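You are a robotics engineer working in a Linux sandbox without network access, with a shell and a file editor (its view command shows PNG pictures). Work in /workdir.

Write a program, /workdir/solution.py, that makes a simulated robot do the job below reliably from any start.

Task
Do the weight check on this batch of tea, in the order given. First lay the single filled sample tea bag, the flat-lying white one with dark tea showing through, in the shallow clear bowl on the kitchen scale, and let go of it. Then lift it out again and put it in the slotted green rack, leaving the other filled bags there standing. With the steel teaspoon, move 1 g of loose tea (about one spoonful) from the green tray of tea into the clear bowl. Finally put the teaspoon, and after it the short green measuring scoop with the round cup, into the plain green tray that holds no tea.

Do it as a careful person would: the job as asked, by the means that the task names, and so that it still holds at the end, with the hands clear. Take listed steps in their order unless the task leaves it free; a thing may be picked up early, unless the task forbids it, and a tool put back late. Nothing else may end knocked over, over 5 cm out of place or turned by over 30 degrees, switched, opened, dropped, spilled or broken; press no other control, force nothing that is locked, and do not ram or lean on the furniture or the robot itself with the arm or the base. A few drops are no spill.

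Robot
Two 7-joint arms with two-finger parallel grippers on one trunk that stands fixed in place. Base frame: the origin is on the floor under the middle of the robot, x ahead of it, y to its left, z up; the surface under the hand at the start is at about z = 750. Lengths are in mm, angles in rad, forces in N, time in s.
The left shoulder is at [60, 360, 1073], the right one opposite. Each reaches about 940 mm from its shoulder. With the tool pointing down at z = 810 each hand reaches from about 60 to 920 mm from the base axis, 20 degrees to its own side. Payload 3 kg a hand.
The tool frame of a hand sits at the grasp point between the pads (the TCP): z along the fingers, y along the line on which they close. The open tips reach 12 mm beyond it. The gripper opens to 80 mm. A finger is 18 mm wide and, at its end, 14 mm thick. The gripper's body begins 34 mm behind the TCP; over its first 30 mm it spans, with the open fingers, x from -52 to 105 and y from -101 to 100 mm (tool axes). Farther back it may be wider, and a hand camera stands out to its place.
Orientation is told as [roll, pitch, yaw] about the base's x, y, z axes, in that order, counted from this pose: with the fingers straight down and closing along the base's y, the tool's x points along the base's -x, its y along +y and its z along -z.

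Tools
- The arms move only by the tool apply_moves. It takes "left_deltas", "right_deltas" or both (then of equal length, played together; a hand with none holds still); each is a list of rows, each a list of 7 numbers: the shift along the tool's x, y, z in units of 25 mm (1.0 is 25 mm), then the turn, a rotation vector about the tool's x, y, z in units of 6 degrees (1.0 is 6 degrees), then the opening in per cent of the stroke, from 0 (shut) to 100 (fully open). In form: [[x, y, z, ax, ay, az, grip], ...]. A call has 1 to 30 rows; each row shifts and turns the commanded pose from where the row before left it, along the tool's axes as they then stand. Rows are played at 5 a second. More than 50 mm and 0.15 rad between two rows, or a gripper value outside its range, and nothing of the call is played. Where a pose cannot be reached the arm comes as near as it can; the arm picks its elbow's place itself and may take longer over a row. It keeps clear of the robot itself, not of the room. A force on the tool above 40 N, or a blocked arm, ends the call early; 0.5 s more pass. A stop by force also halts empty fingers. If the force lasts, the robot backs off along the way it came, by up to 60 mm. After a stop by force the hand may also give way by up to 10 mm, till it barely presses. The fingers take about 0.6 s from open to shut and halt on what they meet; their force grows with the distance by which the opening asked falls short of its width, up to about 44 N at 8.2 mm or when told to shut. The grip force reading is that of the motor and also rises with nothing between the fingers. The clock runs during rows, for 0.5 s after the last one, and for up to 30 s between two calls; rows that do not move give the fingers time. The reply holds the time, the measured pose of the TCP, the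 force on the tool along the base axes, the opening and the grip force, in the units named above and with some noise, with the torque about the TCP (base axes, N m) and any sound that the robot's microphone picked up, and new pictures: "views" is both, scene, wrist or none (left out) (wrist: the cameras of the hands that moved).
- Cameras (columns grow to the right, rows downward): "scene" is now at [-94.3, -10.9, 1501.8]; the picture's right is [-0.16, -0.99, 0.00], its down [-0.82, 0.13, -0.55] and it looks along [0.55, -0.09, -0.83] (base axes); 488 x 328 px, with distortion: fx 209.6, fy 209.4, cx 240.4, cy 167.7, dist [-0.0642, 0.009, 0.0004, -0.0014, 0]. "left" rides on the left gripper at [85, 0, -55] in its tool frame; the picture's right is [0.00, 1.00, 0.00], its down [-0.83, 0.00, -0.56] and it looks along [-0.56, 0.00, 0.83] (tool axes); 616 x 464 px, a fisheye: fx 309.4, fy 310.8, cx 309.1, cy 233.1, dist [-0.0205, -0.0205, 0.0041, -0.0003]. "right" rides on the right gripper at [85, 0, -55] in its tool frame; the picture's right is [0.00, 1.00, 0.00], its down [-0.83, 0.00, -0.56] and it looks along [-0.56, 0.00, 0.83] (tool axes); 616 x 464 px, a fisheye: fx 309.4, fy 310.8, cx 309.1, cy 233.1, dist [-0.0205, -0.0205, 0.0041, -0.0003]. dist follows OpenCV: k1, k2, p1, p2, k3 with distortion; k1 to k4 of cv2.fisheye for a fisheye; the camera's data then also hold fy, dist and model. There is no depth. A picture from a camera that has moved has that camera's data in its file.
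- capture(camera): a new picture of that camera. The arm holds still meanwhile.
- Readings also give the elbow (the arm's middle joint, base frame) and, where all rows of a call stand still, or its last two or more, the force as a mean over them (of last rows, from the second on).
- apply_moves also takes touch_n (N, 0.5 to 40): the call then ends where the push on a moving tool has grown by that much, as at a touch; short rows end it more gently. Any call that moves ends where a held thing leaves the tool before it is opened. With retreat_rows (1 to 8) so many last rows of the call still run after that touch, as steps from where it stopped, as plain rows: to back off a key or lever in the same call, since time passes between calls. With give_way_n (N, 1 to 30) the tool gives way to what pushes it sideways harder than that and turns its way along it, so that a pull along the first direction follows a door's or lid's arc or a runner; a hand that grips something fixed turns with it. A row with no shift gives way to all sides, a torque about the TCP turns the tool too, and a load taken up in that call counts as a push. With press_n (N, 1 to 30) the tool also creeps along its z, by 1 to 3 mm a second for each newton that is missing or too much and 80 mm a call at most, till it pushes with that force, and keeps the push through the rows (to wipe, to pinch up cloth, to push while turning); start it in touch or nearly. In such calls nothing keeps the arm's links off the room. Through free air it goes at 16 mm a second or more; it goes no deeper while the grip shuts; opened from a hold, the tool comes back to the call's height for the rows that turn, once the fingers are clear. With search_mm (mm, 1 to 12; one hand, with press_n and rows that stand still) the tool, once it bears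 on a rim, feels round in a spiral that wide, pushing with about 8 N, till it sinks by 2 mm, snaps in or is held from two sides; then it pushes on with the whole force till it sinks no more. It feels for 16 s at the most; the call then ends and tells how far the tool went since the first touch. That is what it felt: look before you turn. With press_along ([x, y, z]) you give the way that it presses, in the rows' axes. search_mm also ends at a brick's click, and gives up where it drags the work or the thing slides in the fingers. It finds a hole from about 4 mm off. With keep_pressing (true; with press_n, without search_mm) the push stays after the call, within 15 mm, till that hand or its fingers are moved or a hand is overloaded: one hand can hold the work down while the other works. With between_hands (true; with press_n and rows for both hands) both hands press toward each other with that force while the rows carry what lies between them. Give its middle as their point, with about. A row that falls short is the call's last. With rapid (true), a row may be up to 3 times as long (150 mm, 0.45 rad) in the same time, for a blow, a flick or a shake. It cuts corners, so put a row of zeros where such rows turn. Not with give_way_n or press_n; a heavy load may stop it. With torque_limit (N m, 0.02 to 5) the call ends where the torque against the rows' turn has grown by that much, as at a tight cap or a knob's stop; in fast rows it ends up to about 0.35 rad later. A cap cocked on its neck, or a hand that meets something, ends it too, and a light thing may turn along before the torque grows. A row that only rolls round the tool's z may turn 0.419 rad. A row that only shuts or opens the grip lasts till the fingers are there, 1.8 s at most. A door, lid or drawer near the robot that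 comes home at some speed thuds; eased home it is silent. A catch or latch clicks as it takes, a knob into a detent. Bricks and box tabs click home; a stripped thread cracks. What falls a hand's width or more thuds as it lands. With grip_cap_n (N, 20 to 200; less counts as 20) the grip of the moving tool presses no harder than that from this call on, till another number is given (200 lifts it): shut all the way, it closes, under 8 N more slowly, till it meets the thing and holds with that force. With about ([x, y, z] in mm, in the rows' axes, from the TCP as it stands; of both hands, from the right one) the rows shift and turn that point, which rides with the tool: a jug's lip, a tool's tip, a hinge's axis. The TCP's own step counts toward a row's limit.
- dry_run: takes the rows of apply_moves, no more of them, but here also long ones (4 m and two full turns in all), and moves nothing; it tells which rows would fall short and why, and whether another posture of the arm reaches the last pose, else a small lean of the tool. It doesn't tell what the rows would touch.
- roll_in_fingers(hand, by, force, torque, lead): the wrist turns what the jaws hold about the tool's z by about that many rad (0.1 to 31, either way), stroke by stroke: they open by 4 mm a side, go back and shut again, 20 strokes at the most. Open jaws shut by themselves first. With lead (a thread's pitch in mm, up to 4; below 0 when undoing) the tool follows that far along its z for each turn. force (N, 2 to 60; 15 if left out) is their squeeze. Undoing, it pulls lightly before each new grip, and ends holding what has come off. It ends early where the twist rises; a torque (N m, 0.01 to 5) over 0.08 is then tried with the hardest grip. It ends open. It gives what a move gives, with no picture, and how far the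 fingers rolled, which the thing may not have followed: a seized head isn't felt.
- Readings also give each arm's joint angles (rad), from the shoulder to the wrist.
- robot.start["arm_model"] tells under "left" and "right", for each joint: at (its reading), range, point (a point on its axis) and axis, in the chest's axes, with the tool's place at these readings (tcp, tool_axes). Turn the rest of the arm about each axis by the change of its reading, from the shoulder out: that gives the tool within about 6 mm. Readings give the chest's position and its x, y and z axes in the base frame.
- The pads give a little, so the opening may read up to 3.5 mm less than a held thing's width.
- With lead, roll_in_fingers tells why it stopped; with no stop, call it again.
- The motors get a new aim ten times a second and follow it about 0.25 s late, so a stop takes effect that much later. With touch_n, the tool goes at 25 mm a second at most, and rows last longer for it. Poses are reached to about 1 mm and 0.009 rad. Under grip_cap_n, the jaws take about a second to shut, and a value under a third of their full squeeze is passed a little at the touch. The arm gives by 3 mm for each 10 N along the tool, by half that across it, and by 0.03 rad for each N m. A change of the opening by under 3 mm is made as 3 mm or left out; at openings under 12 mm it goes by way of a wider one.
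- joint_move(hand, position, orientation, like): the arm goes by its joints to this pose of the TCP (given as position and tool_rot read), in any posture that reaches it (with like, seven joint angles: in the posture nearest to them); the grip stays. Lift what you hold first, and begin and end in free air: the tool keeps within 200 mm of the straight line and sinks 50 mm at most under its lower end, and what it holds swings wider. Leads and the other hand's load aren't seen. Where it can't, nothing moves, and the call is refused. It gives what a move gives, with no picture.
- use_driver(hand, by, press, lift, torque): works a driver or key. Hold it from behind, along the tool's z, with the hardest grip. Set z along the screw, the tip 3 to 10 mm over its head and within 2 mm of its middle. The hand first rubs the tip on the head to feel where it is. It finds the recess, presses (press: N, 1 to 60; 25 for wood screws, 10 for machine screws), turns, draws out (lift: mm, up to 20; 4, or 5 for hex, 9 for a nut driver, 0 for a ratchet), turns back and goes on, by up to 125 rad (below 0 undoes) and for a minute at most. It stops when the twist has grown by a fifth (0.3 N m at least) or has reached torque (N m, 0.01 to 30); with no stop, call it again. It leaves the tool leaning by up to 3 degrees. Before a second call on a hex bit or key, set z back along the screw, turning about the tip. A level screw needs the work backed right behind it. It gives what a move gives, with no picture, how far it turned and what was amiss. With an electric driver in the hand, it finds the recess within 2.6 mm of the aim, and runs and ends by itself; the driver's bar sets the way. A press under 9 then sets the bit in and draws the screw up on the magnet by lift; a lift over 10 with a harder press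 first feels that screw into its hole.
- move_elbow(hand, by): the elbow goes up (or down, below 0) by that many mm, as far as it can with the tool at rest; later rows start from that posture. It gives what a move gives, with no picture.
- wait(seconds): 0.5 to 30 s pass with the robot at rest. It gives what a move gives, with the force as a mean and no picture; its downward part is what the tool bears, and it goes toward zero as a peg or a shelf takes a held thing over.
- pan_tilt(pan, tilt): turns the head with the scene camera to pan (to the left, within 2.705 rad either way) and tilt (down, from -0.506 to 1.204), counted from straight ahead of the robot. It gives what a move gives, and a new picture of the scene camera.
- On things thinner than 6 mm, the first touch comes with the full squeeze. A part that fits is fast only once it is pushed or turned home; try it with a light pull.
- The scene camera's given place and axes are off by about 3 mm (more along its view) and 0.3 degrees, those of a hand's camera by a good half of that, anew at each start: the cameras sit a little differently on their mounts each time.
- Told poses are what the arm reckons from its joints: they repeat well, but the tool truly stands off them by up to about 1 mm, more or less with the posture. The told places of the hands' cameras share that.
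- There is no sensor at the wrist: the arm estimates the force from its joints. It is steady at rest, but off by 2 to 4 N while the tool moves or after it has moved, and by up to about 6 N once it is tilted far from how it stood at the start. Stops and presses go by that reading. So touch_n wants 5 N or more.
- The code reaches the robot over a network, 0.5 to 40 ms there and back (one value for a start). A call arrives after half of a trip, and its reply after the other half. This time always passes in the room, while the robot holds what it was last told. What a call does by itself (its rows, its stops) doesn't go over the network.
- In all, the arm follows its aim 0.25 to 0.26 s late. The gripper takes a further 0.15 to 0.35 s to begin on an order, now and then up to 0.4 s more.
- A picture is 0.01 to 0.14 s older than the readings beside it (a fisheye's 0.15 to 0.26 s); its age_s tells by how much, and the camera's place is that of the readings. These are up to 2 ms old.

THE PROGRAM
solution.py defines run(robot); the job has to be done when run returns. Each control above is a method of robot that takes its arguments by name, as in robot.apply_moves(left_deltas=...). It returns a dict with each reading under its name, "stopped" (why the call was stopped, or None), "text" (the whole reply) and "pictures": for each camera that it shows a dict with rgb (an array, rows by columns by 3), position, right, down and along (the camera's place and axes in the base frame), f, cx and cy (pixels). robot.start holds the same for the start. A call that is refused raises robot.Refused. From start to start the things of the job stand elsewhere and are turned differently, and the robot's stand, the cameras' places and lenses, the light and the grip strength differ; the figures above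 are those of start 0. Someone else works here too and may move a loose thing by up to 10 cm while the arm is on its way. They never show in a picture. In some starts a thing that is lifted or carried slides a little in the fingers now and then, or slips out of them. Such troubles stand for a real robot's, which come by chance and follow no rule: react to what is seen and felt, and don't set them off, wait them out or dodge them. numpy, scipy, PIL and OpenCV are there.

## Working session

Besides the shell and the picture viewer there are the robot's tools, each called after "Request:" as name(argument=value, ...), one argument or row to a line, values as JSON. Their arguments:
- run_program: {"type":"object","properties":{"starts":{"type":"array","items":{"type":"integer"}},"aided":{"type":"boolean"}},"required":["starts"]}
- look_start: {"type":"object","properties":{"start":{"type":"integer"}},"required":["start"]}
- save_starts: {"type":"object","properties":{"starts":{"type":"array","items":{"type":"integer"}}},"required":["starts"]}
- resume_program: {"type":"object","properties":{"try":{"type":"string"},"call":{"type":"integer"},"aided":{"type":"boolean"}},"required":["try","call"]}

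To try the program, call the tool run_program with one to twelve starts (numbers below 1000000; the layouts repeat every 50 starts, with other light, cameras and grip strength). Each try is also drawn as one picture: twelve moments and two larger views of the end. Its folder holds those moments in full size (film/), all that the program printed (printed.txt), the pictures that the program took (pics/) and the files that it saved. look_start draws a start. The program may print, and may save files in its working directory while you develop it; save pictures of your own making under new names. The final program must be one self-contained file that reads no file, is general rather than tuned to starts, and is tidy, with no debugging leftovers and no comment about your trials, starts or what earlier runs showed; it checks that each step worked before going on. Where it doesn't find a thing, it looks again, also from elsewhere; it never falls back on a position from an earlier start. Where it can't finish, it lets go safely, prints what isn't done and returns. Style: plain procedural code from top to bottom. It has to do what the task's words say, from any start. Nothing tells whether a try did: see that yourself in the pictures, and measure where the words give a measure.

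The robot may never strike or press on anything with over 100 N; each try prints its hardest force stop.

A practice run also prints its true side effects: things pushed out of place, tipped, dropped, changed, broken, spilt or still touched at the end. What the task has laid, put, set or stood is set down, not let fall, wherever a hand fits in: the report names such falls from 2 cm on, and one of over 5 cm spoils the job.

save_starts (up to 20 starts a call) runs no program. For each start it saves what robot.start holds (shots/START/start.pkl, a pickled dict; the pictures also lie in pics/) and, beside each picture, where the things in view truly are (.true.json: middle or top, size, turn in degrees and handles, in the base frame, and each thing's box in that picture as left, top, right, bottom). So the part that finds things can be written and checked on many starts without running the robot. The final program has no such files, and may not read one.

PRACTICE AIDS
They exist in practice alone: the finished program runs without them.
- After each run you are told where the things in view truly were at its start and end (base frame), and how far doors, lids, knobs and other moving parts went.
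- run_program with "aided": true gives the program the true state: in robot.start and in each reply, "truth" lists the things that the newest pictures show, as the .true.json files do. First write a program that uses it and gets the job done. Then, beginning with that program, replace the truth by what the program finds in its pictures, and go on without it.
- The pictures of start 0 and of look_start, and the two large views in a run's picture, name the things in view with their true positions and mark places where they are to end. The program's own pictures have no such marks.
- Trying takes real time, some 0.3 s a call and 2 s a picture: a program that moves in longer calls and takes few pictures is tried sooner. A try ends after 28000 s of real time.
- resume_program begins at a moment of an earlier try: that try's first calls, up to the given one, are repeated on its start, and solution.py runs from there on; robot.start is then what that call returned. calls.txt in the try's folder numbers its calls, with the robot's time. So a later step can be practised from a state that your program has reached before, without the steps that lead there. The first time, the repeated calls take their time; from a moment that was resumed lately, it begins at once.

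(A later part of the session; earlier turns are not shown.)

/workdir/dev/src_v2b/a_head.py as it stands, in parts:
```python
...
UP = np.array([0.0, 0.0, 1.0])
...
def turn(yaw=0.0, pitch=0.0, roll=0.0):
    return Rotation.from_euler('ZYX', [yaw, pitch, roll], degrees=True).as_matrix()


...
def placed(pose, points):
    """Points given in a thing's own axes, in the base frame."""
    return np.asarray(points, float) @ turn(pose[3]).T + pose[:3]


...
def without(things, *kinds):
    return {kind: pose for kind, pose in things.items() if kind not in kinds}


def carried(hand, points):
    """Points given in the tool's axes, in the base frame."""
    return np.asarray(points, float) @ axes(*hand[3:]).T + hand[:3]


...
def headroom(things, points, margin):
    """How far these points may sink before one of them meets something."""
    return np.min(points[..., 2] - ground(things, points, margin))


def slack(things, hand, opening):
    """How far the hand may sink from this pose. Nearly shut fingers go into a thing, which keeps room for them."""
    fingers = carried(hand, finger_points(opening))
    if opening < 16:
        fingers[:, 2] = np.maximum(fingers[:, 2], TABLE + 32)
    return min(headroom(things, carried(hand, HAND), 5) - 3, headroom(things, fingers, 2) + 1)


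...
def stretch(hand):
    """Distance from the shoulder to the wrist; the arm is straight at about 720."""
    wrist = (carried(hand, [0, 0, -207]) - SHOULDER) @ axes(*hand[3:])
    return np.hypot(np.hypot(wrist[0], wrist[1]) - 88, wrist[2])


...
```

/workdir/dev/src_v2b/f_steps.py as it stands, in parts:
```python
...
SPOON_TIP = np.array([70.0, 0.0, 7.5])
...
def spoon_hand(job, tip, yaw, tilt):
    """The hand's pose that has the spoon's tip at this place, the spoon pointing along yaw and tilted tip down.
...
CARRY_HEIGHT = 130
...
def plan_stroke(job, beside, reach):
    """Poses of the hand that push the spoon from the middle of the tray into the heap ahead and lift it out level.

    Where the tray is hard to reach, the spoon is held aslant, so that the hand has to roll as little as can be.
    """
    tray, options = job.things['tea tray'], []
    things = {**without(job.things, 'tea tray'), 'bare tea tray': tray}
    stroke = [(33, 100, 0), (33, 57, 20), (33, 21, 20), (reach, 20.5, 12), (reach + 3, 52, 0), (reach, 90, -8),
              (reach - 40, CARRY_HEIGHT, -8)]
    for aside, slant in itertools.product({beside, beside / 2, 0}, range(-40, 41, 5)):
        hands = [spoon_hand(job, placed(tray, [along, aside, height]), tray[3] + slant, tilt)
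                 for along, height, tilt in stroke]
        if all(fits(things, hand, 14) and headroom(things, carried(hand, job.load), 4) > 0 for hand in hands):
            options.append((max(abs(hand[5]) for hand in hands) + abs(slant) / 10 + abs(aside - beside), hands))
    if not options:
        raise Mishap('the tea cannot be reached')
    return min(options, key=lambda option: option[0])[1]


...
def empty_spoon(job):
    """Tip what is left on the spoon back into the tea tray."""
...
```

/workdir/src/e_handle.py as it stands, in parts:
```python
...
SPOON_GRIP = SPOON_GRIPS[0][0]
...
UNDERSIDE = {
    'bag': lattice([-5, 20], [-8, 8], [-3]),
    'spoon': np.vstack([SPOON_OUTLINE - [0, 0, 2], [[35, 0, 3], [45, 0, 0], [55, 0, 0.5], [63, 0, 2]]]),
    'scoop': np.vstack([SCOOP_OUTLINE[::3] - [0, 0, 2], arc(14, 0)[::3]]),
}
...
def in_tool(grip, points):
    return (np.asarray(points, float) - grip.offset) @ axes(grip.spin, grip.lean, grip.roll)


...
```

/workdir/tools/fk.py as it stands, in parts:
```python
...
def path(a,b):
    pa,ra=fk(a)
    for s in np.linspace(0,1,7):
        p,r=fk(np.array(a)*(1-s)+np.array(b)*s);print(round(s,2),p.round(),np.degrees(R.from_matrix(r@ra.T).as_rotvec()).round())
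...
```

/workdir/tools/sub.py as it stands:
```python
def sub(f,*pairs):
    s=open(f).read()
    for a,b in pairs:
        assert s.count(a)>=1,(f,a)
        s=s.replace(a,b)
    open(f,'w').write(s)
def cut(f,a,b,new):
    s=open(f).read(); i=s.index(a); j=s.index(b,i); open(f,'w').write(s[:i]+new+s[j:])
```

```bash
cd /workdir; cat > /tmp/r.py <<'E'
import glob,numpy as np
exec(''.join(open(f).read() for f in sorted(glob.glob('src/[a-f]_*.py'))))
np.set_printoptions(precision=0,suppress=True,linewidth=200)
th={k:np.array(v,float) for k,v in {'tea tray':[936,-260,750,-89],'plain tray':[791,-14,750,3],'rack':[638,215,750,0],'basket':[747,-512,750,-1],'bowl':[729,-364,750,0]}.items()}
job=SimpleNamespace(things=th,grip=SPOON_GRIP,droop=0,tip=in_tool(SPOON_GRIP,SPOON_TIP),load=in_tool(SPOON_GRIP,UNDERSIDE['spoon']))
tray=th['tea tray']; things={**without(th,'tea tray'),'bare tea tray':tray}
reach=75
stroke = [(33, 100, 0), (33, 57, 20), (33, 21, 20), (reach, 20.5, 12), (reach + 3, 52, 0), (reach, 90, -8),(reach - 40, CARRY_HEIGHT, -8)]
for aside in (-38,-30,-15,0):
  for slant in (0,10,20,30,40,50):
    hs=[spoon_hand(job,placed(tray,[a,aside,h]),tray[3]+slant,t) for a,h,t in stroke]
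    print(aside,slant,'roll',np.array([h[5] for h in hs]),'str',np.array([stretch(h) for h in hs]),'slack',np.array([slack(things,h,14) for h in hs]),'load',np.array([headroom(things,carried(h,job.load),4) for h in hs]))
E
python3 /tmp/r.py
```

```text
-38 0 roll [-18. -14. -16. -16. -18. -18. -20.] str [707. 707. 704. 704. 702. 705. 704.] slack [ 28.  17. -20. -27. -20.   6.  45.] load [47. 33. -3. -5. -1. 19. 58.]
-38 10 roll [-12. -12. -12. -10. -10. -10. -12.] str [702. 701. 704. 706. 704. 704. 703.] slack [ 31.  18. -18. -27. -17.   9.  48.] load [ 31.  16. -20. -24. -17.   2.  42.]
-38 20 roll [-4. -8. -8. -6. -4. -2. -4.] str [707. 703. 706. 703. 701. 705. 704.] slack [ 35.  21. -15. -27. -13.  13.  52.] load [ 33.   2. -34. -38. -15.   4.  47.]
-38 30 roll [ 0. -4. -6.  0.  0.  0.  0.] str [697. 707. 702. 708. 692. 683. 690.] slack [ 35.  23. -12. -26. -13.  13.  53.] load [ 38.   3. -34. -36. -10.  16.  56.]
-38 40 roll [ 0. -2. -2.  0.  0.  0.  0.] str [673. 703. 705. 691. 669. 656. 661.] slack [ 35.  23. -13. -26. -13.  13.  53.] load [ 36.   0. -36. -38. -12.  23.  63.]
-38 50 roll [0. 0. 0. 0. 0. 0. 0.] str [651. 700. 702. 677. 648. 632. 636.] slack [ 41.  23. -13. -23.  -7.  21.  61.] load [ 36.   1. -35. -38. -12.  21.  61.]
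-30 0 roll [-20. -18. -18. -18. -20. -20. -22.] str [707. 702. 706. 705. 703. 706. 705.] slack [ 45.  33.  -3. -13.  -3.  23.  62.] load [86. 51. 15. 13. 38. 57. 78.]
-30 10 roll [-14. -14. -14. -12. -12. -12. -14.] str [702. 701. 705. 707. 705. 704. 703.] slack [ 30.  17. -19. -27. -17.   8.  48.] load [ 30.  28.  -8. -24. -17.   2.  42.]
-30 20 roll [ -6. -10. -10.  -8.  -6.  -4.  -6.] str [707. 704. 707. 703. 702. 705. 704.] slack [ 34.  19. -17. -27. -14.  12.  51.] load [ 32.  23. -13. -25. -16.   4.  44.]
-30 30 roll [ 0. -6. -8. -4.  0.  0.  0.] str [705. 707. 703. 701. 699. 691. 697.] slack [ 35.  21. -15. -25. -13.  13.  53.] load [ 38.  19. -17. -26. -10.  16.  56.]
-30 40 roll [ 0. -4. -4.  0.  0.  0.  0.] str [681. 704. 706. 699. 676. 664. 669.] slack [ 35.  23. -13. -26. -13.  13.  53.] load [ 38.   6. -30. -34. -10.  16.  56.]
-30 50 roll [ 0.  0. -2.  0.  0.  0.  0.] str [659. 707. 703. 685. 656. 640. 644.] slack [ 38.  23. -13. -24. -10.  17.  57.] load [ 38.   7. -29. -34. -10.  23.  63.]
-15 0 roll [  0. -22. -24. -22. -24. -24.   0.] str [800. 704. 703. 708. 705. 707. 806.] slack [70. 40.  3. -9.  1. 23. 83.] load [ 90.  50.  14.  13.  37.  56. 101.]
-15 10 roll [-18. -18. -18. -16. -16. -16. -18.] str [703. 702. 706. 708. 706. 704. 703.] slack [ 46.  33.  -3. -11.  -1.  25.  64.] load [47. 51. 15. 14. 20. 39. 79.]
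-15 20 roll [-10. -14. -14. -12. -10.  -8. -10.] str [706. 704. 707. 704. 702. 704. 703.] slack [ 31.  17. -19. -27. -17.  10.  49.] load [ 31.  28.  -8. -24. -17.   3.  42.]
-15 30 roll [ -4. -10. -12.  -8.  -2.   0.  -2.] str [704. 708. 704. 702. 707. 705. 704.] slack [ 34.  19. -18. -27. -14.  13.  52.] load [ 33.  23. -13. -25. -15.   4.  44.]
-15 40 roll [  0.  -8. -10.  -2.   0.   0.   0.] str [695. 706. 702. 707. 691. 678. 684.] slack [ 35.  20. -17. -26. -13.  13.  53.] load [ 38.  23. -13. -24. -10.  16.  56.]
-15 50 roll [ 0. -6. -6.  0.  0.  0.  0.] str [674. 704. 707. 699. 671. 655. 658.] slack [ 35.  21. -15. -26. -13.  13.  53.] load [ 38.  19. -17. -25. -10.  16.  56.]
0 0 roll [0. 0. 0. 0. 0. 0. 0.] str [814. 799. 801. 801. 807. 812. 820.] slack [70. 65. 29. 14. 22. 43. 83.] load [ 90.  51.  15.  14.  42.  61. 101.]
0 10 roll [-22. -22. -24. -22. -20. -20. -22.] str [704. 704. 703. 705. 708. 706. 704.] slack [51. 40.  3. -9.  5. 27. 65.] load [85. 50. 14. 13. 38. 57. 97.]
0 20 roll [-14. -18. -20. -16. -14. -12. -14.] str [707. 705. 703. 706. 704. 705. 703.] slack [ 50.  44.  -1. -11.   2.  35.  66.] load [ 48.  36.  -3. -19.   0.  20.  60.]
0 30 roll [ -8. -16. -16. -12.  -6.  -4.  -6.] str [705. 702. 706. 705. 708. 706. 704.] slack [ 32.  16. -20. -27. -15.  11.  51.] load [ 32.  27.  -9. -24. -16.   3.  43.]
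0 40 roll [ -2. -12. -14.  -8.   0.   0.   0.] str [703. 708. 705. 704. 706. 693. 698.] slack [ 34.  18. -19. -27. -13.  13.  53.] load [ 33.  28.  -8. -23. -15.   7.  47.]
0 50 roll [  0. -10. -12.  -4.   0.   0.   0.] str [688. 708. 706. 703. 686. 669. 673.] slack [ 35.  19. -18. -27. -13.  13.  53.] load [ 38.  23. -13. -25. -10.  16.  56.]
```

```bash
cd /workdir; python3 - <<'E'
import sys; sys.path.insert(0,'tools')
from sub import sub
sub('src/f_steps.py',
("itertools.product({beside, beside / 2, 0}, range(-40, 41, 5))","itertools.product(range(-30, 31, 15), range(-40, 41, 5))"))
E
cat > /tmp/r.py <<'E'
import glob,numpy as np
exec(''.join(open(f).read() for f in sorted(glob.glob('src/[a-f]_*.py'))))
np.set_printoptions(precision=0,suppress=True,linewidth=200)
cheapest=lambda job,o: min(o,key=lambda x:x[0]) if o else None
def pour(job,place,yaw,tilt,dwell=0): print('  empty',place-job.things['tea tray'][:3],yaw,spoon_hand(job,place+UP*80,yaw,tilt))
def carry(job,h,**k): print('  hover',h,round(stretch(h)))
for x,y,dx,dy in ((880,-219,0,-50),(896,-260,50,-100),(902,-260,50,-100),(910,-260,50,-100)):
 for droop in (0,8):
  th={k:np.array(v,float)+[dx,dy,0,0] for k,v in {'plain tray':[741,86,750,3],'rack':[588,315,750,0],'basket':[697,-412,750,-1],'bowl':[679,-264,750,0]}.items()}
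  th['tea tray']=tray=np.array([x,y,750,-89.])
  sl=lambda p: in_tool(SPOON_GRIP,(p-[-15,0,7])@turn(0,droop).T+[-15,0,7])
  job=SimpleNamespace(things=th,grip=SPOON_GRIP,droop=droop,tip=sl(SPOON_TIP),load=sl(UNDERSIDE['spoon']))
  print(x,y,droop)
  for beside,reach in ((0,77),(-30,73),(30,65),(-30,85)):
    try:
        hs=plan_stroke(job,beside,reach); tip=carried(hs[3],job.tip)
        print('  ',beside,'aside',round(((tip-tray[:3])@turn(tray[3]))[1]),'yaw',hs[0][3],'roll',np.array([h[5] for h in hs]))
    except Mishap as m: print('  ',beside,m)
  try: empty_spoon(job)
  except Mishap as m: print(m)
E
python3 /tmp/r.py
```

```text
880 -219 0
   0 aside 0 yaw 110.99999999999999 roll [-4. -6. -6. -2. -2.  0. -2.]
   -30 aside -30 yaw 91.0 roll [-10.  -4.  -6.  -6.  -8. -10. -12.]
   30 aside 30 yaw 121.0 roll [ -4. -10. -10.  -6.  -2.   0.  -4.]
   -30 aside -30 yaw 91.0 roll [-10.  -4.  -6.  -4.  -6.  -8. -10.]
  hover [ 803. -233.  877.  120.   28.    0.] 639
  empty [-26.  30.   0.] -74.0 [ 844. -182.  914.  106.  -58.  -12.]
880 -219 8
   0 aside 0 yaw 111.0 roll [-4. -4. -4. -2.  0.  0. -2.]
   -30 aside -30 yaw 91.0 roll [-12.  -6.  -6.  -6. -10. -10. -14.]
   30 aside 30 yaw 126.0 roll [ 0. -6. -6. -2.  0.  0.  0.]
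   -30 aside -30 yaw 91.0 roll [-12.  -6.  -6.  -6.  -8. -10. -12.]
  hover [ 802. -231.  876.  120.   36.    0.] 634
  empty [-26.  30.   0.] -74.0 [ 844. -182.  916.  106.  -50.  -10.]
896 -260 0
   0 aside 0 yaw 96.0 roll [-14. -12. -14. -12. -12. -14. -16.]
   -30 aside -30 yaw 91.0 roll [-10.  -6.  -8.  -8.  -8. -10. -12.]
   30 aside 15 yaw 105.99999999999999 roll [-12. -12. -14. -12. -10. -10. -12.]
   -30 aside -30 yaw 86.0 roll [-14.  -8. -10. -10. -12. -14. -16.]
  hover [ 819. -274.  877.  120.   28.    0.] 644
  empty [-26.  30.   0.] -74.0 [ 858. -223.  914.  106.  -58.  -16.]
896 -260 8
   0 aside 0 yaw 106.0 roll [-8. -8. -8. -6. -6. -6. -8.]
   -30 aside -30 yaw 91.00000000000001 roll [-12.  -8.  -8.  -8. -10. -12. -14.]
   30 aside 15 yaw 116.0 roll [-4. -8. -8. -6. -2. -2. -4.]
   -30 aside -30 yaw 91.00000000000001 roll [-12.  -8.  -8.  -8. -10. -10. -12.]
  hover [ 818. -272.  876.  120.   36.    0.] 638
  empty [-25. -20.   0.] -74.0 [ 857. -273.  915.  106.  -50.  -14.]
902 -260 0
   0 aside -15 yaw 96.0 roll [-12. -10. -10. -10. -10. -10. -12.]
   -30 aside -30 yaw 91.0 roll [-12.  -8.  -8.  -8. -10. -12. -14.]
   30 aside 0 yaw 101.0 roll [-12. -12. -12. -12. -12. -12. -14.]
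   -30 aside -30 yaw 86.0 roll [-16. -10. -10. -10. -14. -14. -16.]
  hover [ 825. -274.  877.  120.   28.    0.] 650
  empty [-26.  30.   0.] -74.0 [ 862. -223.  914.  106.  -58.  -18.]
902 -260 8
   0 aside 0 yaw 101.00000000000001 roll [-12. -12. -12. -10. -10. -12. -12.]
   -30 the tea cannot be reached
   30 aside 15 yaw 116.00000000000001 roll [ -4.  -8. -10.  -6.  -4.  -2.  -4.]
   -30 aside -15 yaw 101.0 roll [-10.  -8.  -8.  -6.  -6.  -6.  -8.]
  hover [ 824. -272.  876.  120.   36.    0.] 644
  empty [-26.  30.   0.] -74.0 [ 861. -223.  915.  106.  -50.  -16.]
910 -260 0
   0 aside 0 yaw 101.0 roll [-14. -14. -16. -14. -14. -12. -14.]
   -30 aside -30 yaw 91.0 roll [-14. -10. -10. -10. -12. -14. -16.]
   30 aside 15 yaw 110.99999999999999 roll [-12. -14. -16. -14. -10. -10. -12.]
   -30 aside -30 yaw 91.0 roll [-14. -10. -10. -10. -12. -12. -14.]
  hover [ 833. -274.  877.  120.   28.    0.] 657
  empty [-26.  30.   0.] -74.0 [ 869. -223.  914.  106.  -58.  -20.]
910 -260 8
   0 the tea cannot be reached
   -30 the tea cannot be reached
   30 aside 30 yaw 121.0 roll [ -8. -12. -14. -10.  -6.  -4.  -6.]
   -30 the tea cannot be reached
  hover [ 832. -272.  876.  120.   36.    0.] 651
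  empty [-26.  30.   0.] -74.0 [ 867. -223.  915.  106.  -50.  -18.]
```

```bash
cd /workdir; ls; wc -l src/*; cat src/f_steps.py
```

```text
__pycache__
dev
log.txt
pics
runs
shots
solution.py
src
start0
tools
view
  233 src/a_head.py
  112 src/b_vision.py
  142 src/c_motion.py
  131 src/d_find.py
  257 src/e_handle.py
  431 src/f_steps.py
 1306 total


# ---------------------------------------------------------------- the tea bag

def take_bag(job, *choices):
    """Pinch the bag with the first of these grips that there is room for, or else fetch it out by one end."""
    if job.things['bag'][2] == TABLE or lies_in(job, 'bag', 'bowl') or lies_in(job, 'bag', 'rack'):
        for ways in choices:
            if choose_grip(job, 'bag', ways):
                return pick_up(job, 'bag', ways)
    pick_up(job, 'bag', BAG_CORNER_GRIPS)
    raise Mishap('the bag has to be laid flat first')


def put_in_bowl(job):
    """Lay the held bag in the bowl, turned so that there is room to take it again the way the rack needs it."""
    def can_be_taken(yaw):
        pose = np.array([*job.things['bowl'][:2], ground(job.things, job.things['bowl'][:3]), yaw])
        return any(fits(job.things, hand_for(pose, grip), grip.opening) for grip in BAG_GRIPS_FOR_RACK[:12])

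    good = {yaw for yaw in range(0, 360, 15) if can_be_taken(yaw)}
    yaws = [yaw for yaw in good if {(yaw - 15) % 360, (yaw + 15) % 360} <= good] or range(0, 360, 15)
    put_in(job, 'bowl', [(0, 0)], [job.grip.spin + yaw for yaw in yaws], (job.grip.lean,))


def lay_bag_in_bowl(job):
    locate(job, 'bowl')
    if not is_put_in(job, 'bag', 'bowl', BAG_GRIPS):
        take_bag(job, BAG_GRIPS)
        put_in_bowl(job)


def put_bag_in_rack(job):
    """The bag is laid crosswise on the strip of floor in front of the standing bags."""
    for kind in ('rack', 'bowl'):
        locate(job, kind)
    if is_put_in(job, 'bag', 'rack', BAG_GRIPS_FOR_RACK):
        return
    take_bag(job, BAG_GRIPS_FOR_RACK, BAG_GRIPS)
    if abs(wrap(job.grip.spin)) != 90:
        put_in_bowl(job)
        pick_up(job, 'bag', BAG_GRIPS_FOR_RACK)
    put_in(job, 'rack', [(0, -45), (0, -57), (0, -20)], (0,), (-10, -14, -18), (0, 5, 10))


# ---------------------------------------------------------------- the teaspoon

SPOON_TIP = np.array([70.0, 0.0, 7.5])
# How far the spoon may have slid, drooped and rolled in the fingers.
SLIP_FOR_SPOONING = (6.5, 10, 13.5)
SLIP_FOR_CARRYING = (9, 25, 25)


def park_spoon(job):
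    """Lay the held spoon on the table in front of the trays, pointing at them: there is room for every grip."""
    height = job.source[2] - job.origin[2] + TABLE + 1
    lean, roll = job.source[4] + np.clip(job.droop, -10, 15), job.source[5]
    for ahead, yaw, place in itertools.product((73, 51), (0, 20, -20), bare_places(job)):
        pose = np.array([*(place + [ahead, 0, 0] - turn(yaw) @ SPOON_TIP)[:2], TABLE, yaw])
        hand = unwound([0, 0, height, pose[3] + job.grip.spin, lean, roll])
        hand[:2] = (pose - pose_of_held(job, hand))[:2]
        bare = ground(job.things, placed(pose, SPOON_OUTLINE), 15).max() == TABLE
        if bare and fits(job.things, raised(hand, 4), 18) and fits(job.things, hand_for(pose, SPOON_GRIP), 50):
            return set_down(job, hand)
    set_down(job, job.source)


def roll_of_spoon(job):
    """How far the spoon lies rolled, seen from the side: 180 if it is upside down."""
    pose = job.things['spoon']
    yaw = wrap(pose[3] + 90, 180)
    travel(job, hand_with_camera_at(pose[:3] + turn(yaw) @ [-130, 0, 150], yaw, -10), opening=80)
    picture = look(job)
    if sharpen(picture, 'upturned spoon', pose)[1] > sharpen(picture, 'spoon', pose)[1] + 0.15:
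        return 180
    return max(SPOON_ROLLS, key=lambda roll: sharpen(picture, ('spoon', roll), pose)[1])


def turn_spoon_over(job):
    """Gripped askew, the flat handle tips onto its side in the fingers. Rolling the hand back does the rest."""
    pick_up(job, 'spoon', SPOON_TURNING_GRIPS)
    job.source = raised(job.source, 6) * [1, 1, 1, 1, 1, -1]
    park_spoon(job)


def take_spoon(job):
    """Pick the spoon up by its handle, with the camera over its bowl.

    The flat handle is held by its edges and tips over if it is held askew, so the hand rolls the way the spoon lies.
    If it lies upside down, or there is no room for that grip, it is first laid the way the grip needs it.
    """
    for _ in range(5):
        locate(job, 'spoon')
        roll = roll_of_spoon(job)
        if roll == 180:
            if choose_grip(job, 'spoon', SPOON_TURNING_GRIPS):
                turn_spoon_over(job)
            else:
                drag(job, 'spoon', SPOON_DRAGS, [(-45, 0)])
        elif choose_grip(job, 'spoon', SPOON_GRIPS[-int(roll / 12)]):
            pick_up(job, 'spoon', SPOON_GRIPS[-int(roll / 12)])
            job.grip, job.tip = SPOON_GRIP, in_tool(SPOON_GRIP, SPOON_TIP)
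            return
        elif choose_grip(job, 'spoon', SPOON_NECK_GRIPS):
            pick_up(job, 'spoon', SPOON_NECK_GRIPS)
            park_spoon(job)
        else:
            drag(job, 'spoon', SPOON_DRAGS, [(-45, 0)])
    raise Mishap('the spoon cannot be laid ready for the grip')


def spoon_hand(job, tip, yaw, tilt):
    """The hand's pose that has the spoon's tip at this place, the spoon pointing along yaw and tilted tip down.

    Where the arm is too short for that, the hand rolls toward the shoulder.
    """
    def rolled(roll):
        angles = [yaw + 180, job.grip.lean + job.droop - tilt, roll]
        return unwound([*(tip - axes(*angles) @ job.tip), *angles])

    side = min((-1, 1), key=lambda roll: stretch(rolled(roll)))
    return next((hand for hand in map(rolled, side * np.arange(0, 25, 2)) if stretch(hand) < 708), rolled(0))


def measure_spoon(job):
    """See over the bare table how far the empty spoon has slid, drooped and rolled in the fingers."""
    _, rim, weights = edge('red', SPOON_OUTLINE[np.r_[-13:0, 0:12]], 1, (0.4, 1, 1.8), (0.4, 1, 1.8))

    def slipped(slip, points):
        slide, droop, roll, swing, aside = slip
        pivot, rotation = np.array([-15, 0, 7]), turn(0, droop - 8) @ turn(swing, 0, roll) @ turn(0, 8)
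        return in_tool(job.grip, (points + [slide, 0, 0] - pivot) @ rotation.T + pivot + [0, aside, 0])

    for place in bare_places(job)[:3]:
        carry(job, spoon_hand(job, place + [64, 0, 72], 0, 0))
        picture, hand = look(job), hand_pose(job)

        def misfit(slip):
            return weights @ sample(picture, picture['maps']['red'], carried(hand, slipped(slip, rim)))

        def settled(roll):
            rough = min(itertools.product(range(-24, 25, 2), range(-12, 41, 4), [roll], [-roll / 8], [0]), key=misfit)
            simplex = rough + np.vstack([np.zeros(5), np.diag([1, 2, 5, 1, 1])])
            return minimize(misfit, rough, method='Nelder-Mead', options={'initial_simplex': simplex, 'xatol': 0.1})

        best = min(map(settled, (-16, 0, 16)), key=lambda result: result.fun)
        if best.fun < -0.7:
            job.tip, job.droop = slipped(best.x, SPOON_TIP), best.x[1]
            job.middle, job.load = slipped(best.x, np.zeros(3)), slipped(best.x, UNDERSIDE['spoon'])
            return best.x[:3] + [0, 0, 2.5]
    return None


def hold_spoon(job, limits):
    """Have the spoon sit well in the fingers; lay it down and take it anew if it doesn't."""
    for _ in range(5):
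        if not job.held:
            take_spoon(job)
        slip = measure_spoon(job) if job.reply['right_opening'] > 3.8 else None
        if slip is not None and np.all(np.abs(slip) < limits):
            return
        park_spoon(job)
    raise Mishap('the spoon does not sit well in the fingers')


# ---------------------------------------------------------------- the loose tea

# The leaves fall in small clumps. One of them shades about this many square mm of the bowl and weighs this much.
CLUMP_AREA = 40
CLUMP_GRAMS = 0.084
WANTED_GRAMS = 1.0
# Clumps come off the spoon several at a time, so no new spoonful is fetched for the sake of a single one.
ENOUGH_GRAMS = 0.9
# Heights of the spoon's tip over the table. They leave room for the spoon to droop.
CARRY_HEIGHT = 130
POUR_HEIGHT = 80
# Most of a spoonful has come off at the first tilt, and all of it at the second.
STEEP_TILT = 64
EMPTYING_TILT = 78


def count_clumps(picture, bowl):
    """Clumps of leaves in the bowl. Those that touch are counted by the light they take away, which blur keeps."""
    steps = np.arange(-76, 76.1, 0.5)
    points = lattice(steps, steps, [0]).reshape(len(steps), len(steps), 3)
    radius = np.hypot(points[..., 0], points[..., 1])
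    points[..., 2] = np.interp(radius, [45, 60, 70, 79], [37, 44, 55, 70])
    light = sample(picture, picture['rgb'].mean(axis=2).astype(np.float32), points + bowl[:3])
    blank = cv2.medianBlur(cv2.morphologyEx(light, cv2.MORPH_CLOSE, np.ones((61, 61))).astype(np.uint8), 21)
    _, blobs = cv2.connectedComponents(((light < 0.75 * blank) & (radius < 72)).astype(np.uint8))
    leaves = np.isin(blobs, blobs[(light < 0.5 * blank) & (blobs > 0)])
    _, groups = cv2.connectedComponents(cv2.dilate(leaves.astype(np.uint8), np.ones((7, 7))))
    leaves = groups > 0
    bare = (~leaves & (radius < 72)).astype(np.float32)
    blank = cv2.GaussianBlur(light * bare, (0, 0), 10)[leaves] / (cv2.GaussianBlur(bare, (0, 0), 10)[leaves] + 1e-9)
    areas = np.bincount(groups[leaves], 1 - (light[leaves] / blank) ** 2.2) / 4
    return sum(max(1, round(area / CLUMP_AREA)) for area in areas if area > 10)


def spoon_yaw(job):
    """The way the spoon points between the tray and the bowl: along the tray, as far as that is within easy reach."""
    return np.clip(job.things['tea tray'][3], -60, 30)


def hover(job):
    """Hold the spoon level with the bowl in full view: over the tea tray, if that is close enough."""
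    tray, bowl = job.things['tea tray'], job.things['bowl']
    x, y, _ = (bowl[:3] - tray[:3]) @ turn(tray[3])
    away = placed(tray, [np.clip(x, -100, 65), np.clip(y, -48, 48), 0]) - bowl[:3]
    tip = bowl[:3] + away * min(1, 170 / np.linalg.norm(away)) + turn(spoon_yaw(job)) @ [25, 0, CARRY_HEIGHT]
    carry(job, spoon_hand(job, tip, spoon_yaw(job), -8), step=25)


def weigh_by_eye(job):
    """Grams of tea in the bowl."""
    hover(job)
    picture = look(job)
    for kind in ('bowl', 'tea tray'):
        check_in_passing(job, picture, kind)
    return CLUMP_GRAMS * count_clumps(picture, sharpen(picture, 'bowl', job.things['bowl'])[0])


def plan_stroke(job, beside, reach):
    """Poses of the hand that push the spoon from the middle of the tray into the heap ahead and lift it out level.

    Where the tray is hard to reach, the spoon is held aslant, so that the hand has to roll as little as can be.
    """
    tray, options = job.things['tea tray'], []
    things = {**without(job.things, 'tea tray'), 'bare tea tray': tray}
    stroke = [(33, 100, 0), (33, 57, 20), (33, 21, 20), (reach, 20.5, 12), (reach + 3, 52, 0), (reach, 90, -8),
              (reach - 40, CARRY_HEIGHT, -8)]
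    for aside, slant in itertools.product(range(-30, 31, 15), range(-40, 41, 5)):
        hands = [spoon_hand(job, placed(tray, [along, aside, height]), tray[3] + slant, tilt)
                 for along, height, tilt in stroke]
        if all(fits(things, hand, 14) and headroom(things, carried(hand, job.load), 4) > 0 for hand in hands):
            options.append((max(abs(hand[5]) for hand in hands) + abs(slant) / 10 + abs(aside - beside), hands))
    if not options:
        raise Mishap('the tea cannot be reached')
    return min(options, key=lambda option: option[0])[1]


def dig(job, beside, reach):
    """Fetch a spoonful from this far beside the tray's middle line and this far along it."""
    job.digs += 1
    above, tilted, lowered, *scooping, lifted = plan_stroke(job, beside, reach)
    carry(job, above)
    job.laden = True
    move_freely(job, [tilted])
    move_freely(job, [lowered], step=12)
    move_freely(job, scooping, step=8, twist=3)
    move_freely(job, [lifted], step=22)
    check_hold(job)


def pour(job, place, yaw, tilt, dwell=0):
    """Tilt the spoon this far with its tip over a place, stay so for some rows, and level it again."""
    level, tilted, tipped = (drawn_in(spoon_hand(job, place + UP * height, yaw, angle))
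                             for height, angle in ((CARRY_HEIGHT, -8), (POUR_HEIGHT + 10, 14), (POUR_HEIGHT, tilt)))
    carry(job, level, step=25)
    move_freely(job, [tilted, *[tipped] * (dwell + 1), tilted, level], step=20)
    check_hold(job)


def empty_spoon(job):
    """Tip what is left on the spoon back into the tea tray."""
    tray, job.laden, options = job.things['tea tray'], False, []
    hover(job)
    for slant, along, beside in itertools.product(range(-90, 46, 15), (-55, -30, 20, 60), (0, -25, 25)):
        place, yaw = placed(tray, [along, beside, 0]), tray[3] + slant
        level = spoon_hand(job, place + UP * CARRY_HEIGHT, yaw, -8)
        tipped = spoon_hand(job, place + UP * POUR_HEIGHT, yaw, EMPTYING_TILT)
        if within_reach(level) and fits(job.things, tipped, 6):
            cost = abs(level[5]) + abs(tipped[5]) + (abs(slant) + abs(along + 30) + 3 * abs(beside)) / 10
            options.append((cost, tipped, place, yaw))
    best = cheapest(job, options)
    if not best:
        raise Mishap('the spoon cannot be tipped over the tea tray')
    pour(job, *best[2:], EMPTYING_TILT, dwell=4)


def trickle(job, grams):
    """Dip the spoon over the bowl, a little more steeply each time, till there is enough or the spoon is empty.

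    The handle tapers, so the opening tells when the spoon has slid too far in the fingers to go on.
    """
    tilt, snug, yaw = 12, job.reply['right_opening'], spoon_yaw(job)
    for spot_in_bowl in itertools.cycle([(-5, -16, 0), (-5, 14, 0), (-20, 0, 0)]):
        if grams >= WANTED_GRAMS or tilt == STEEP_TILT or abs(job.reply['right_opening'] - snug) > 0.7:
            return grams
        tilt = min(STEEP_TILT, tilt + max(4, 7 * (WANTED_GRAMS - grams)) * (2 if tilt < 30 else 1))
        pour(job, job.things['bowl'][:3] + turn(yaw) @ spot_in_bowl, yaw, tilt)
        grams = weigh_by_eye(job)


def dose_tea(job):
    """Fetch about as much as is missing till there is enough in the bowl: from three lanes, deeper with each round."""
    for kind in ('plain tray', 'bowl', 'tea tray'):
        locate(job, kind)
    hold_spoon(job, SLIP_FOR_SPOONING)
    grams = weigh_by_eye(job)
    while grams < ENOUGH_GRAMS:
        if job.digs == 15:
            raise Mishap('the spoon brings up too little tea')
        beside, farthest = ((0, 77), (-30, 73), (30, 73))[job.digs % 3]
        dig(job, beside, min(55 + 35 * (WANTED_GRAMS - grams), farthest) + 6 * (job.digs // 3))
        grams = trickle(job, grams)
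        empty_spoon(job)
        if grams < ENOUGH_GRAMS:
            hold_spoon(job, SLIP_FOR_SPOONING)
    print(f'tea in the bowl: about {grams:.2f} g')


# ---------------------------------------------------------------- tidying up

def stow_spoon(job):
    if not job.held:
        locate(job, 'plain tray')
        if is_put_in(job, 'spoon', 'plain tray', SPOON_GRIPS[0]):
            return
    hold_spoon(job, SLIP_FOR_CARRYING)
    put_in(job, 'plain tray', [(x, -28) for x in range(30, -41, -10)], (180,), np.arange(-16, 21, 2) + job.droop)


def draw_scoop_clear(job):
    """Slide the scoop out to the lane and along it, till there is ample room to take it."""
    outward, way = min(0, lane(job) - 20 - job.things['scoop'][0]), []
    for along in range(0, 241, 30):
        way.append((outward, along))
        if len(fitting(job, 'scoop', SCOOP_GRIPS, way[-1])) > 30:
            break
    drag(job, 'scoop', SCOOP_DRAGS, way)
    locate(job, 'scoop')


def stow_scoop(job):
    locate(job, 'plain tray')
    if is_put_in(job, 'scoop', 'plain tray', SLANTED_SCOOP_GRIPS):
        return
    if job.things['scoop'][2] == TABLE and not choose_grip(job, 'scoop', SCOOP_GRIPS):
        draw_scoop_clear(job)
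    pick_up(job, 'scoop', SCOOP_GRIPS if choose_grip(job, 'scoop', SCOOP_GRIPS) else SLANTED_SCOOP_GRIPS)
    leans = job.grip.lean + np.array([0, -5, 5, -10, 10])
    put_in(job, 'plain tray', [(-86, 0), (-76, 0), (-66, 0)], SCOOP_SPINS, leans)


# ---------------------------------------------------------------- the job

def new_job(robot):
    """All that the program knows while it works."""
    picture = robot.start['pictures']['right']
    return SimpleNamespace(
        robot=robot,
        reply=robot.start,                     # the newest readings
        opening={'left': 80, 'right': 80},     # the openings asked for
        gains=white_balance(picture) / exposure(picture),
        camera_shift=np.zeros(3),              # how far the hand camera sits off its given place
        things={},                             # poses of the things that are not in the hand
        held=None,                             # the thing in the hand,
        grip=None,                             # how it was taken,
        source=None,                           # the hand's pose then,
        origin=None,                           # and its own pose then
        middle=None,                           # its middle in the tool's axes,
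        load=None,                             # its underside,
        tip=None,                              # and the spoon's tip
        droop=0.0,                             # how far the spoon has drooped in the fingers
        laden=False,                           # whether there may be tea on the spoon
        fallen=False,                          # whether the thing last held has fallen
        digs=0,                                # spoonfuls fetched
        doubts=[])                             # containers that seemed to have been moved


def take_stock(job):
    move_freely(job, [[400, 480, 1080, 0, 0, 0]], side='left')
    survey(job, CONTAINERS + LOOSE)
    calibrate_camera(job)


def recover(job):
    """After a mishap: note where a lost thing will have fallen, get the hand clear, and lay down what it holds."""
    move(job, [], rest=2)
    if job.held and not holding(job):
        job.things[job.held] = pose_of_held(job, hand_pose(job))
        job.held, job.fallen = None, True
        move(job, [], opening=job.grip.opening, rest=3)
    if hand_pose(job)[2] < TABLE + 120:
        move(job, [raised(hand_pose(job), 40)], step=15)
    unwind(job)
    if job.held == 'spoon':
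        if job.laden:
            empty_spoon(job)
        park_spoon(job)
    elif dangles(job):
        set_down(job, spare_place(job))
    elif job.held:
        set_down(job, job.source)


def persist(job, step):
    """Try a step till it has worked, starting afresh from what is seen after each mishap. Three knocks end it."""
    knocks = 0
    for attempt in range(12):
        try:
            if attempt:
                recover(job)
            step(job)
            return True
        except (Mishap, job.robot.Refused) as mishap:
            print(f'{step.__name__}: {mishap}')
            knocks += 'force' in str(mishap) or 'blocked' in str(mishap)
            if knocks == 3:
                break
    return False


def withdraw(job):
    recover(job)
    travel(job, [450, -300, 1030, 0, 0, 0], opening=80)


def run(robot):
    job = new_job(robot)
    steps = [(take_stock, 'find the things'),
             (lay_bag_in_bowl, 'lay the sample bag in the bowl'),
             (put_bag_in_rack, 'put the sample bag in the rack'),
             (dose_tea, 'spoon 1 g of tea into the bowl'),
             (stow_spoon, 'put the teaspoon in the plain tray'),
             (stow_scoop, 'put the scoop in the plain tray')]
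    while steps and persist(job, steps[0][0]):
        steps.pop(0)
    persist(job, withdraw)
    print('not done: ' + '; '.join(text for _, text in steps) if steps else 'done')
```

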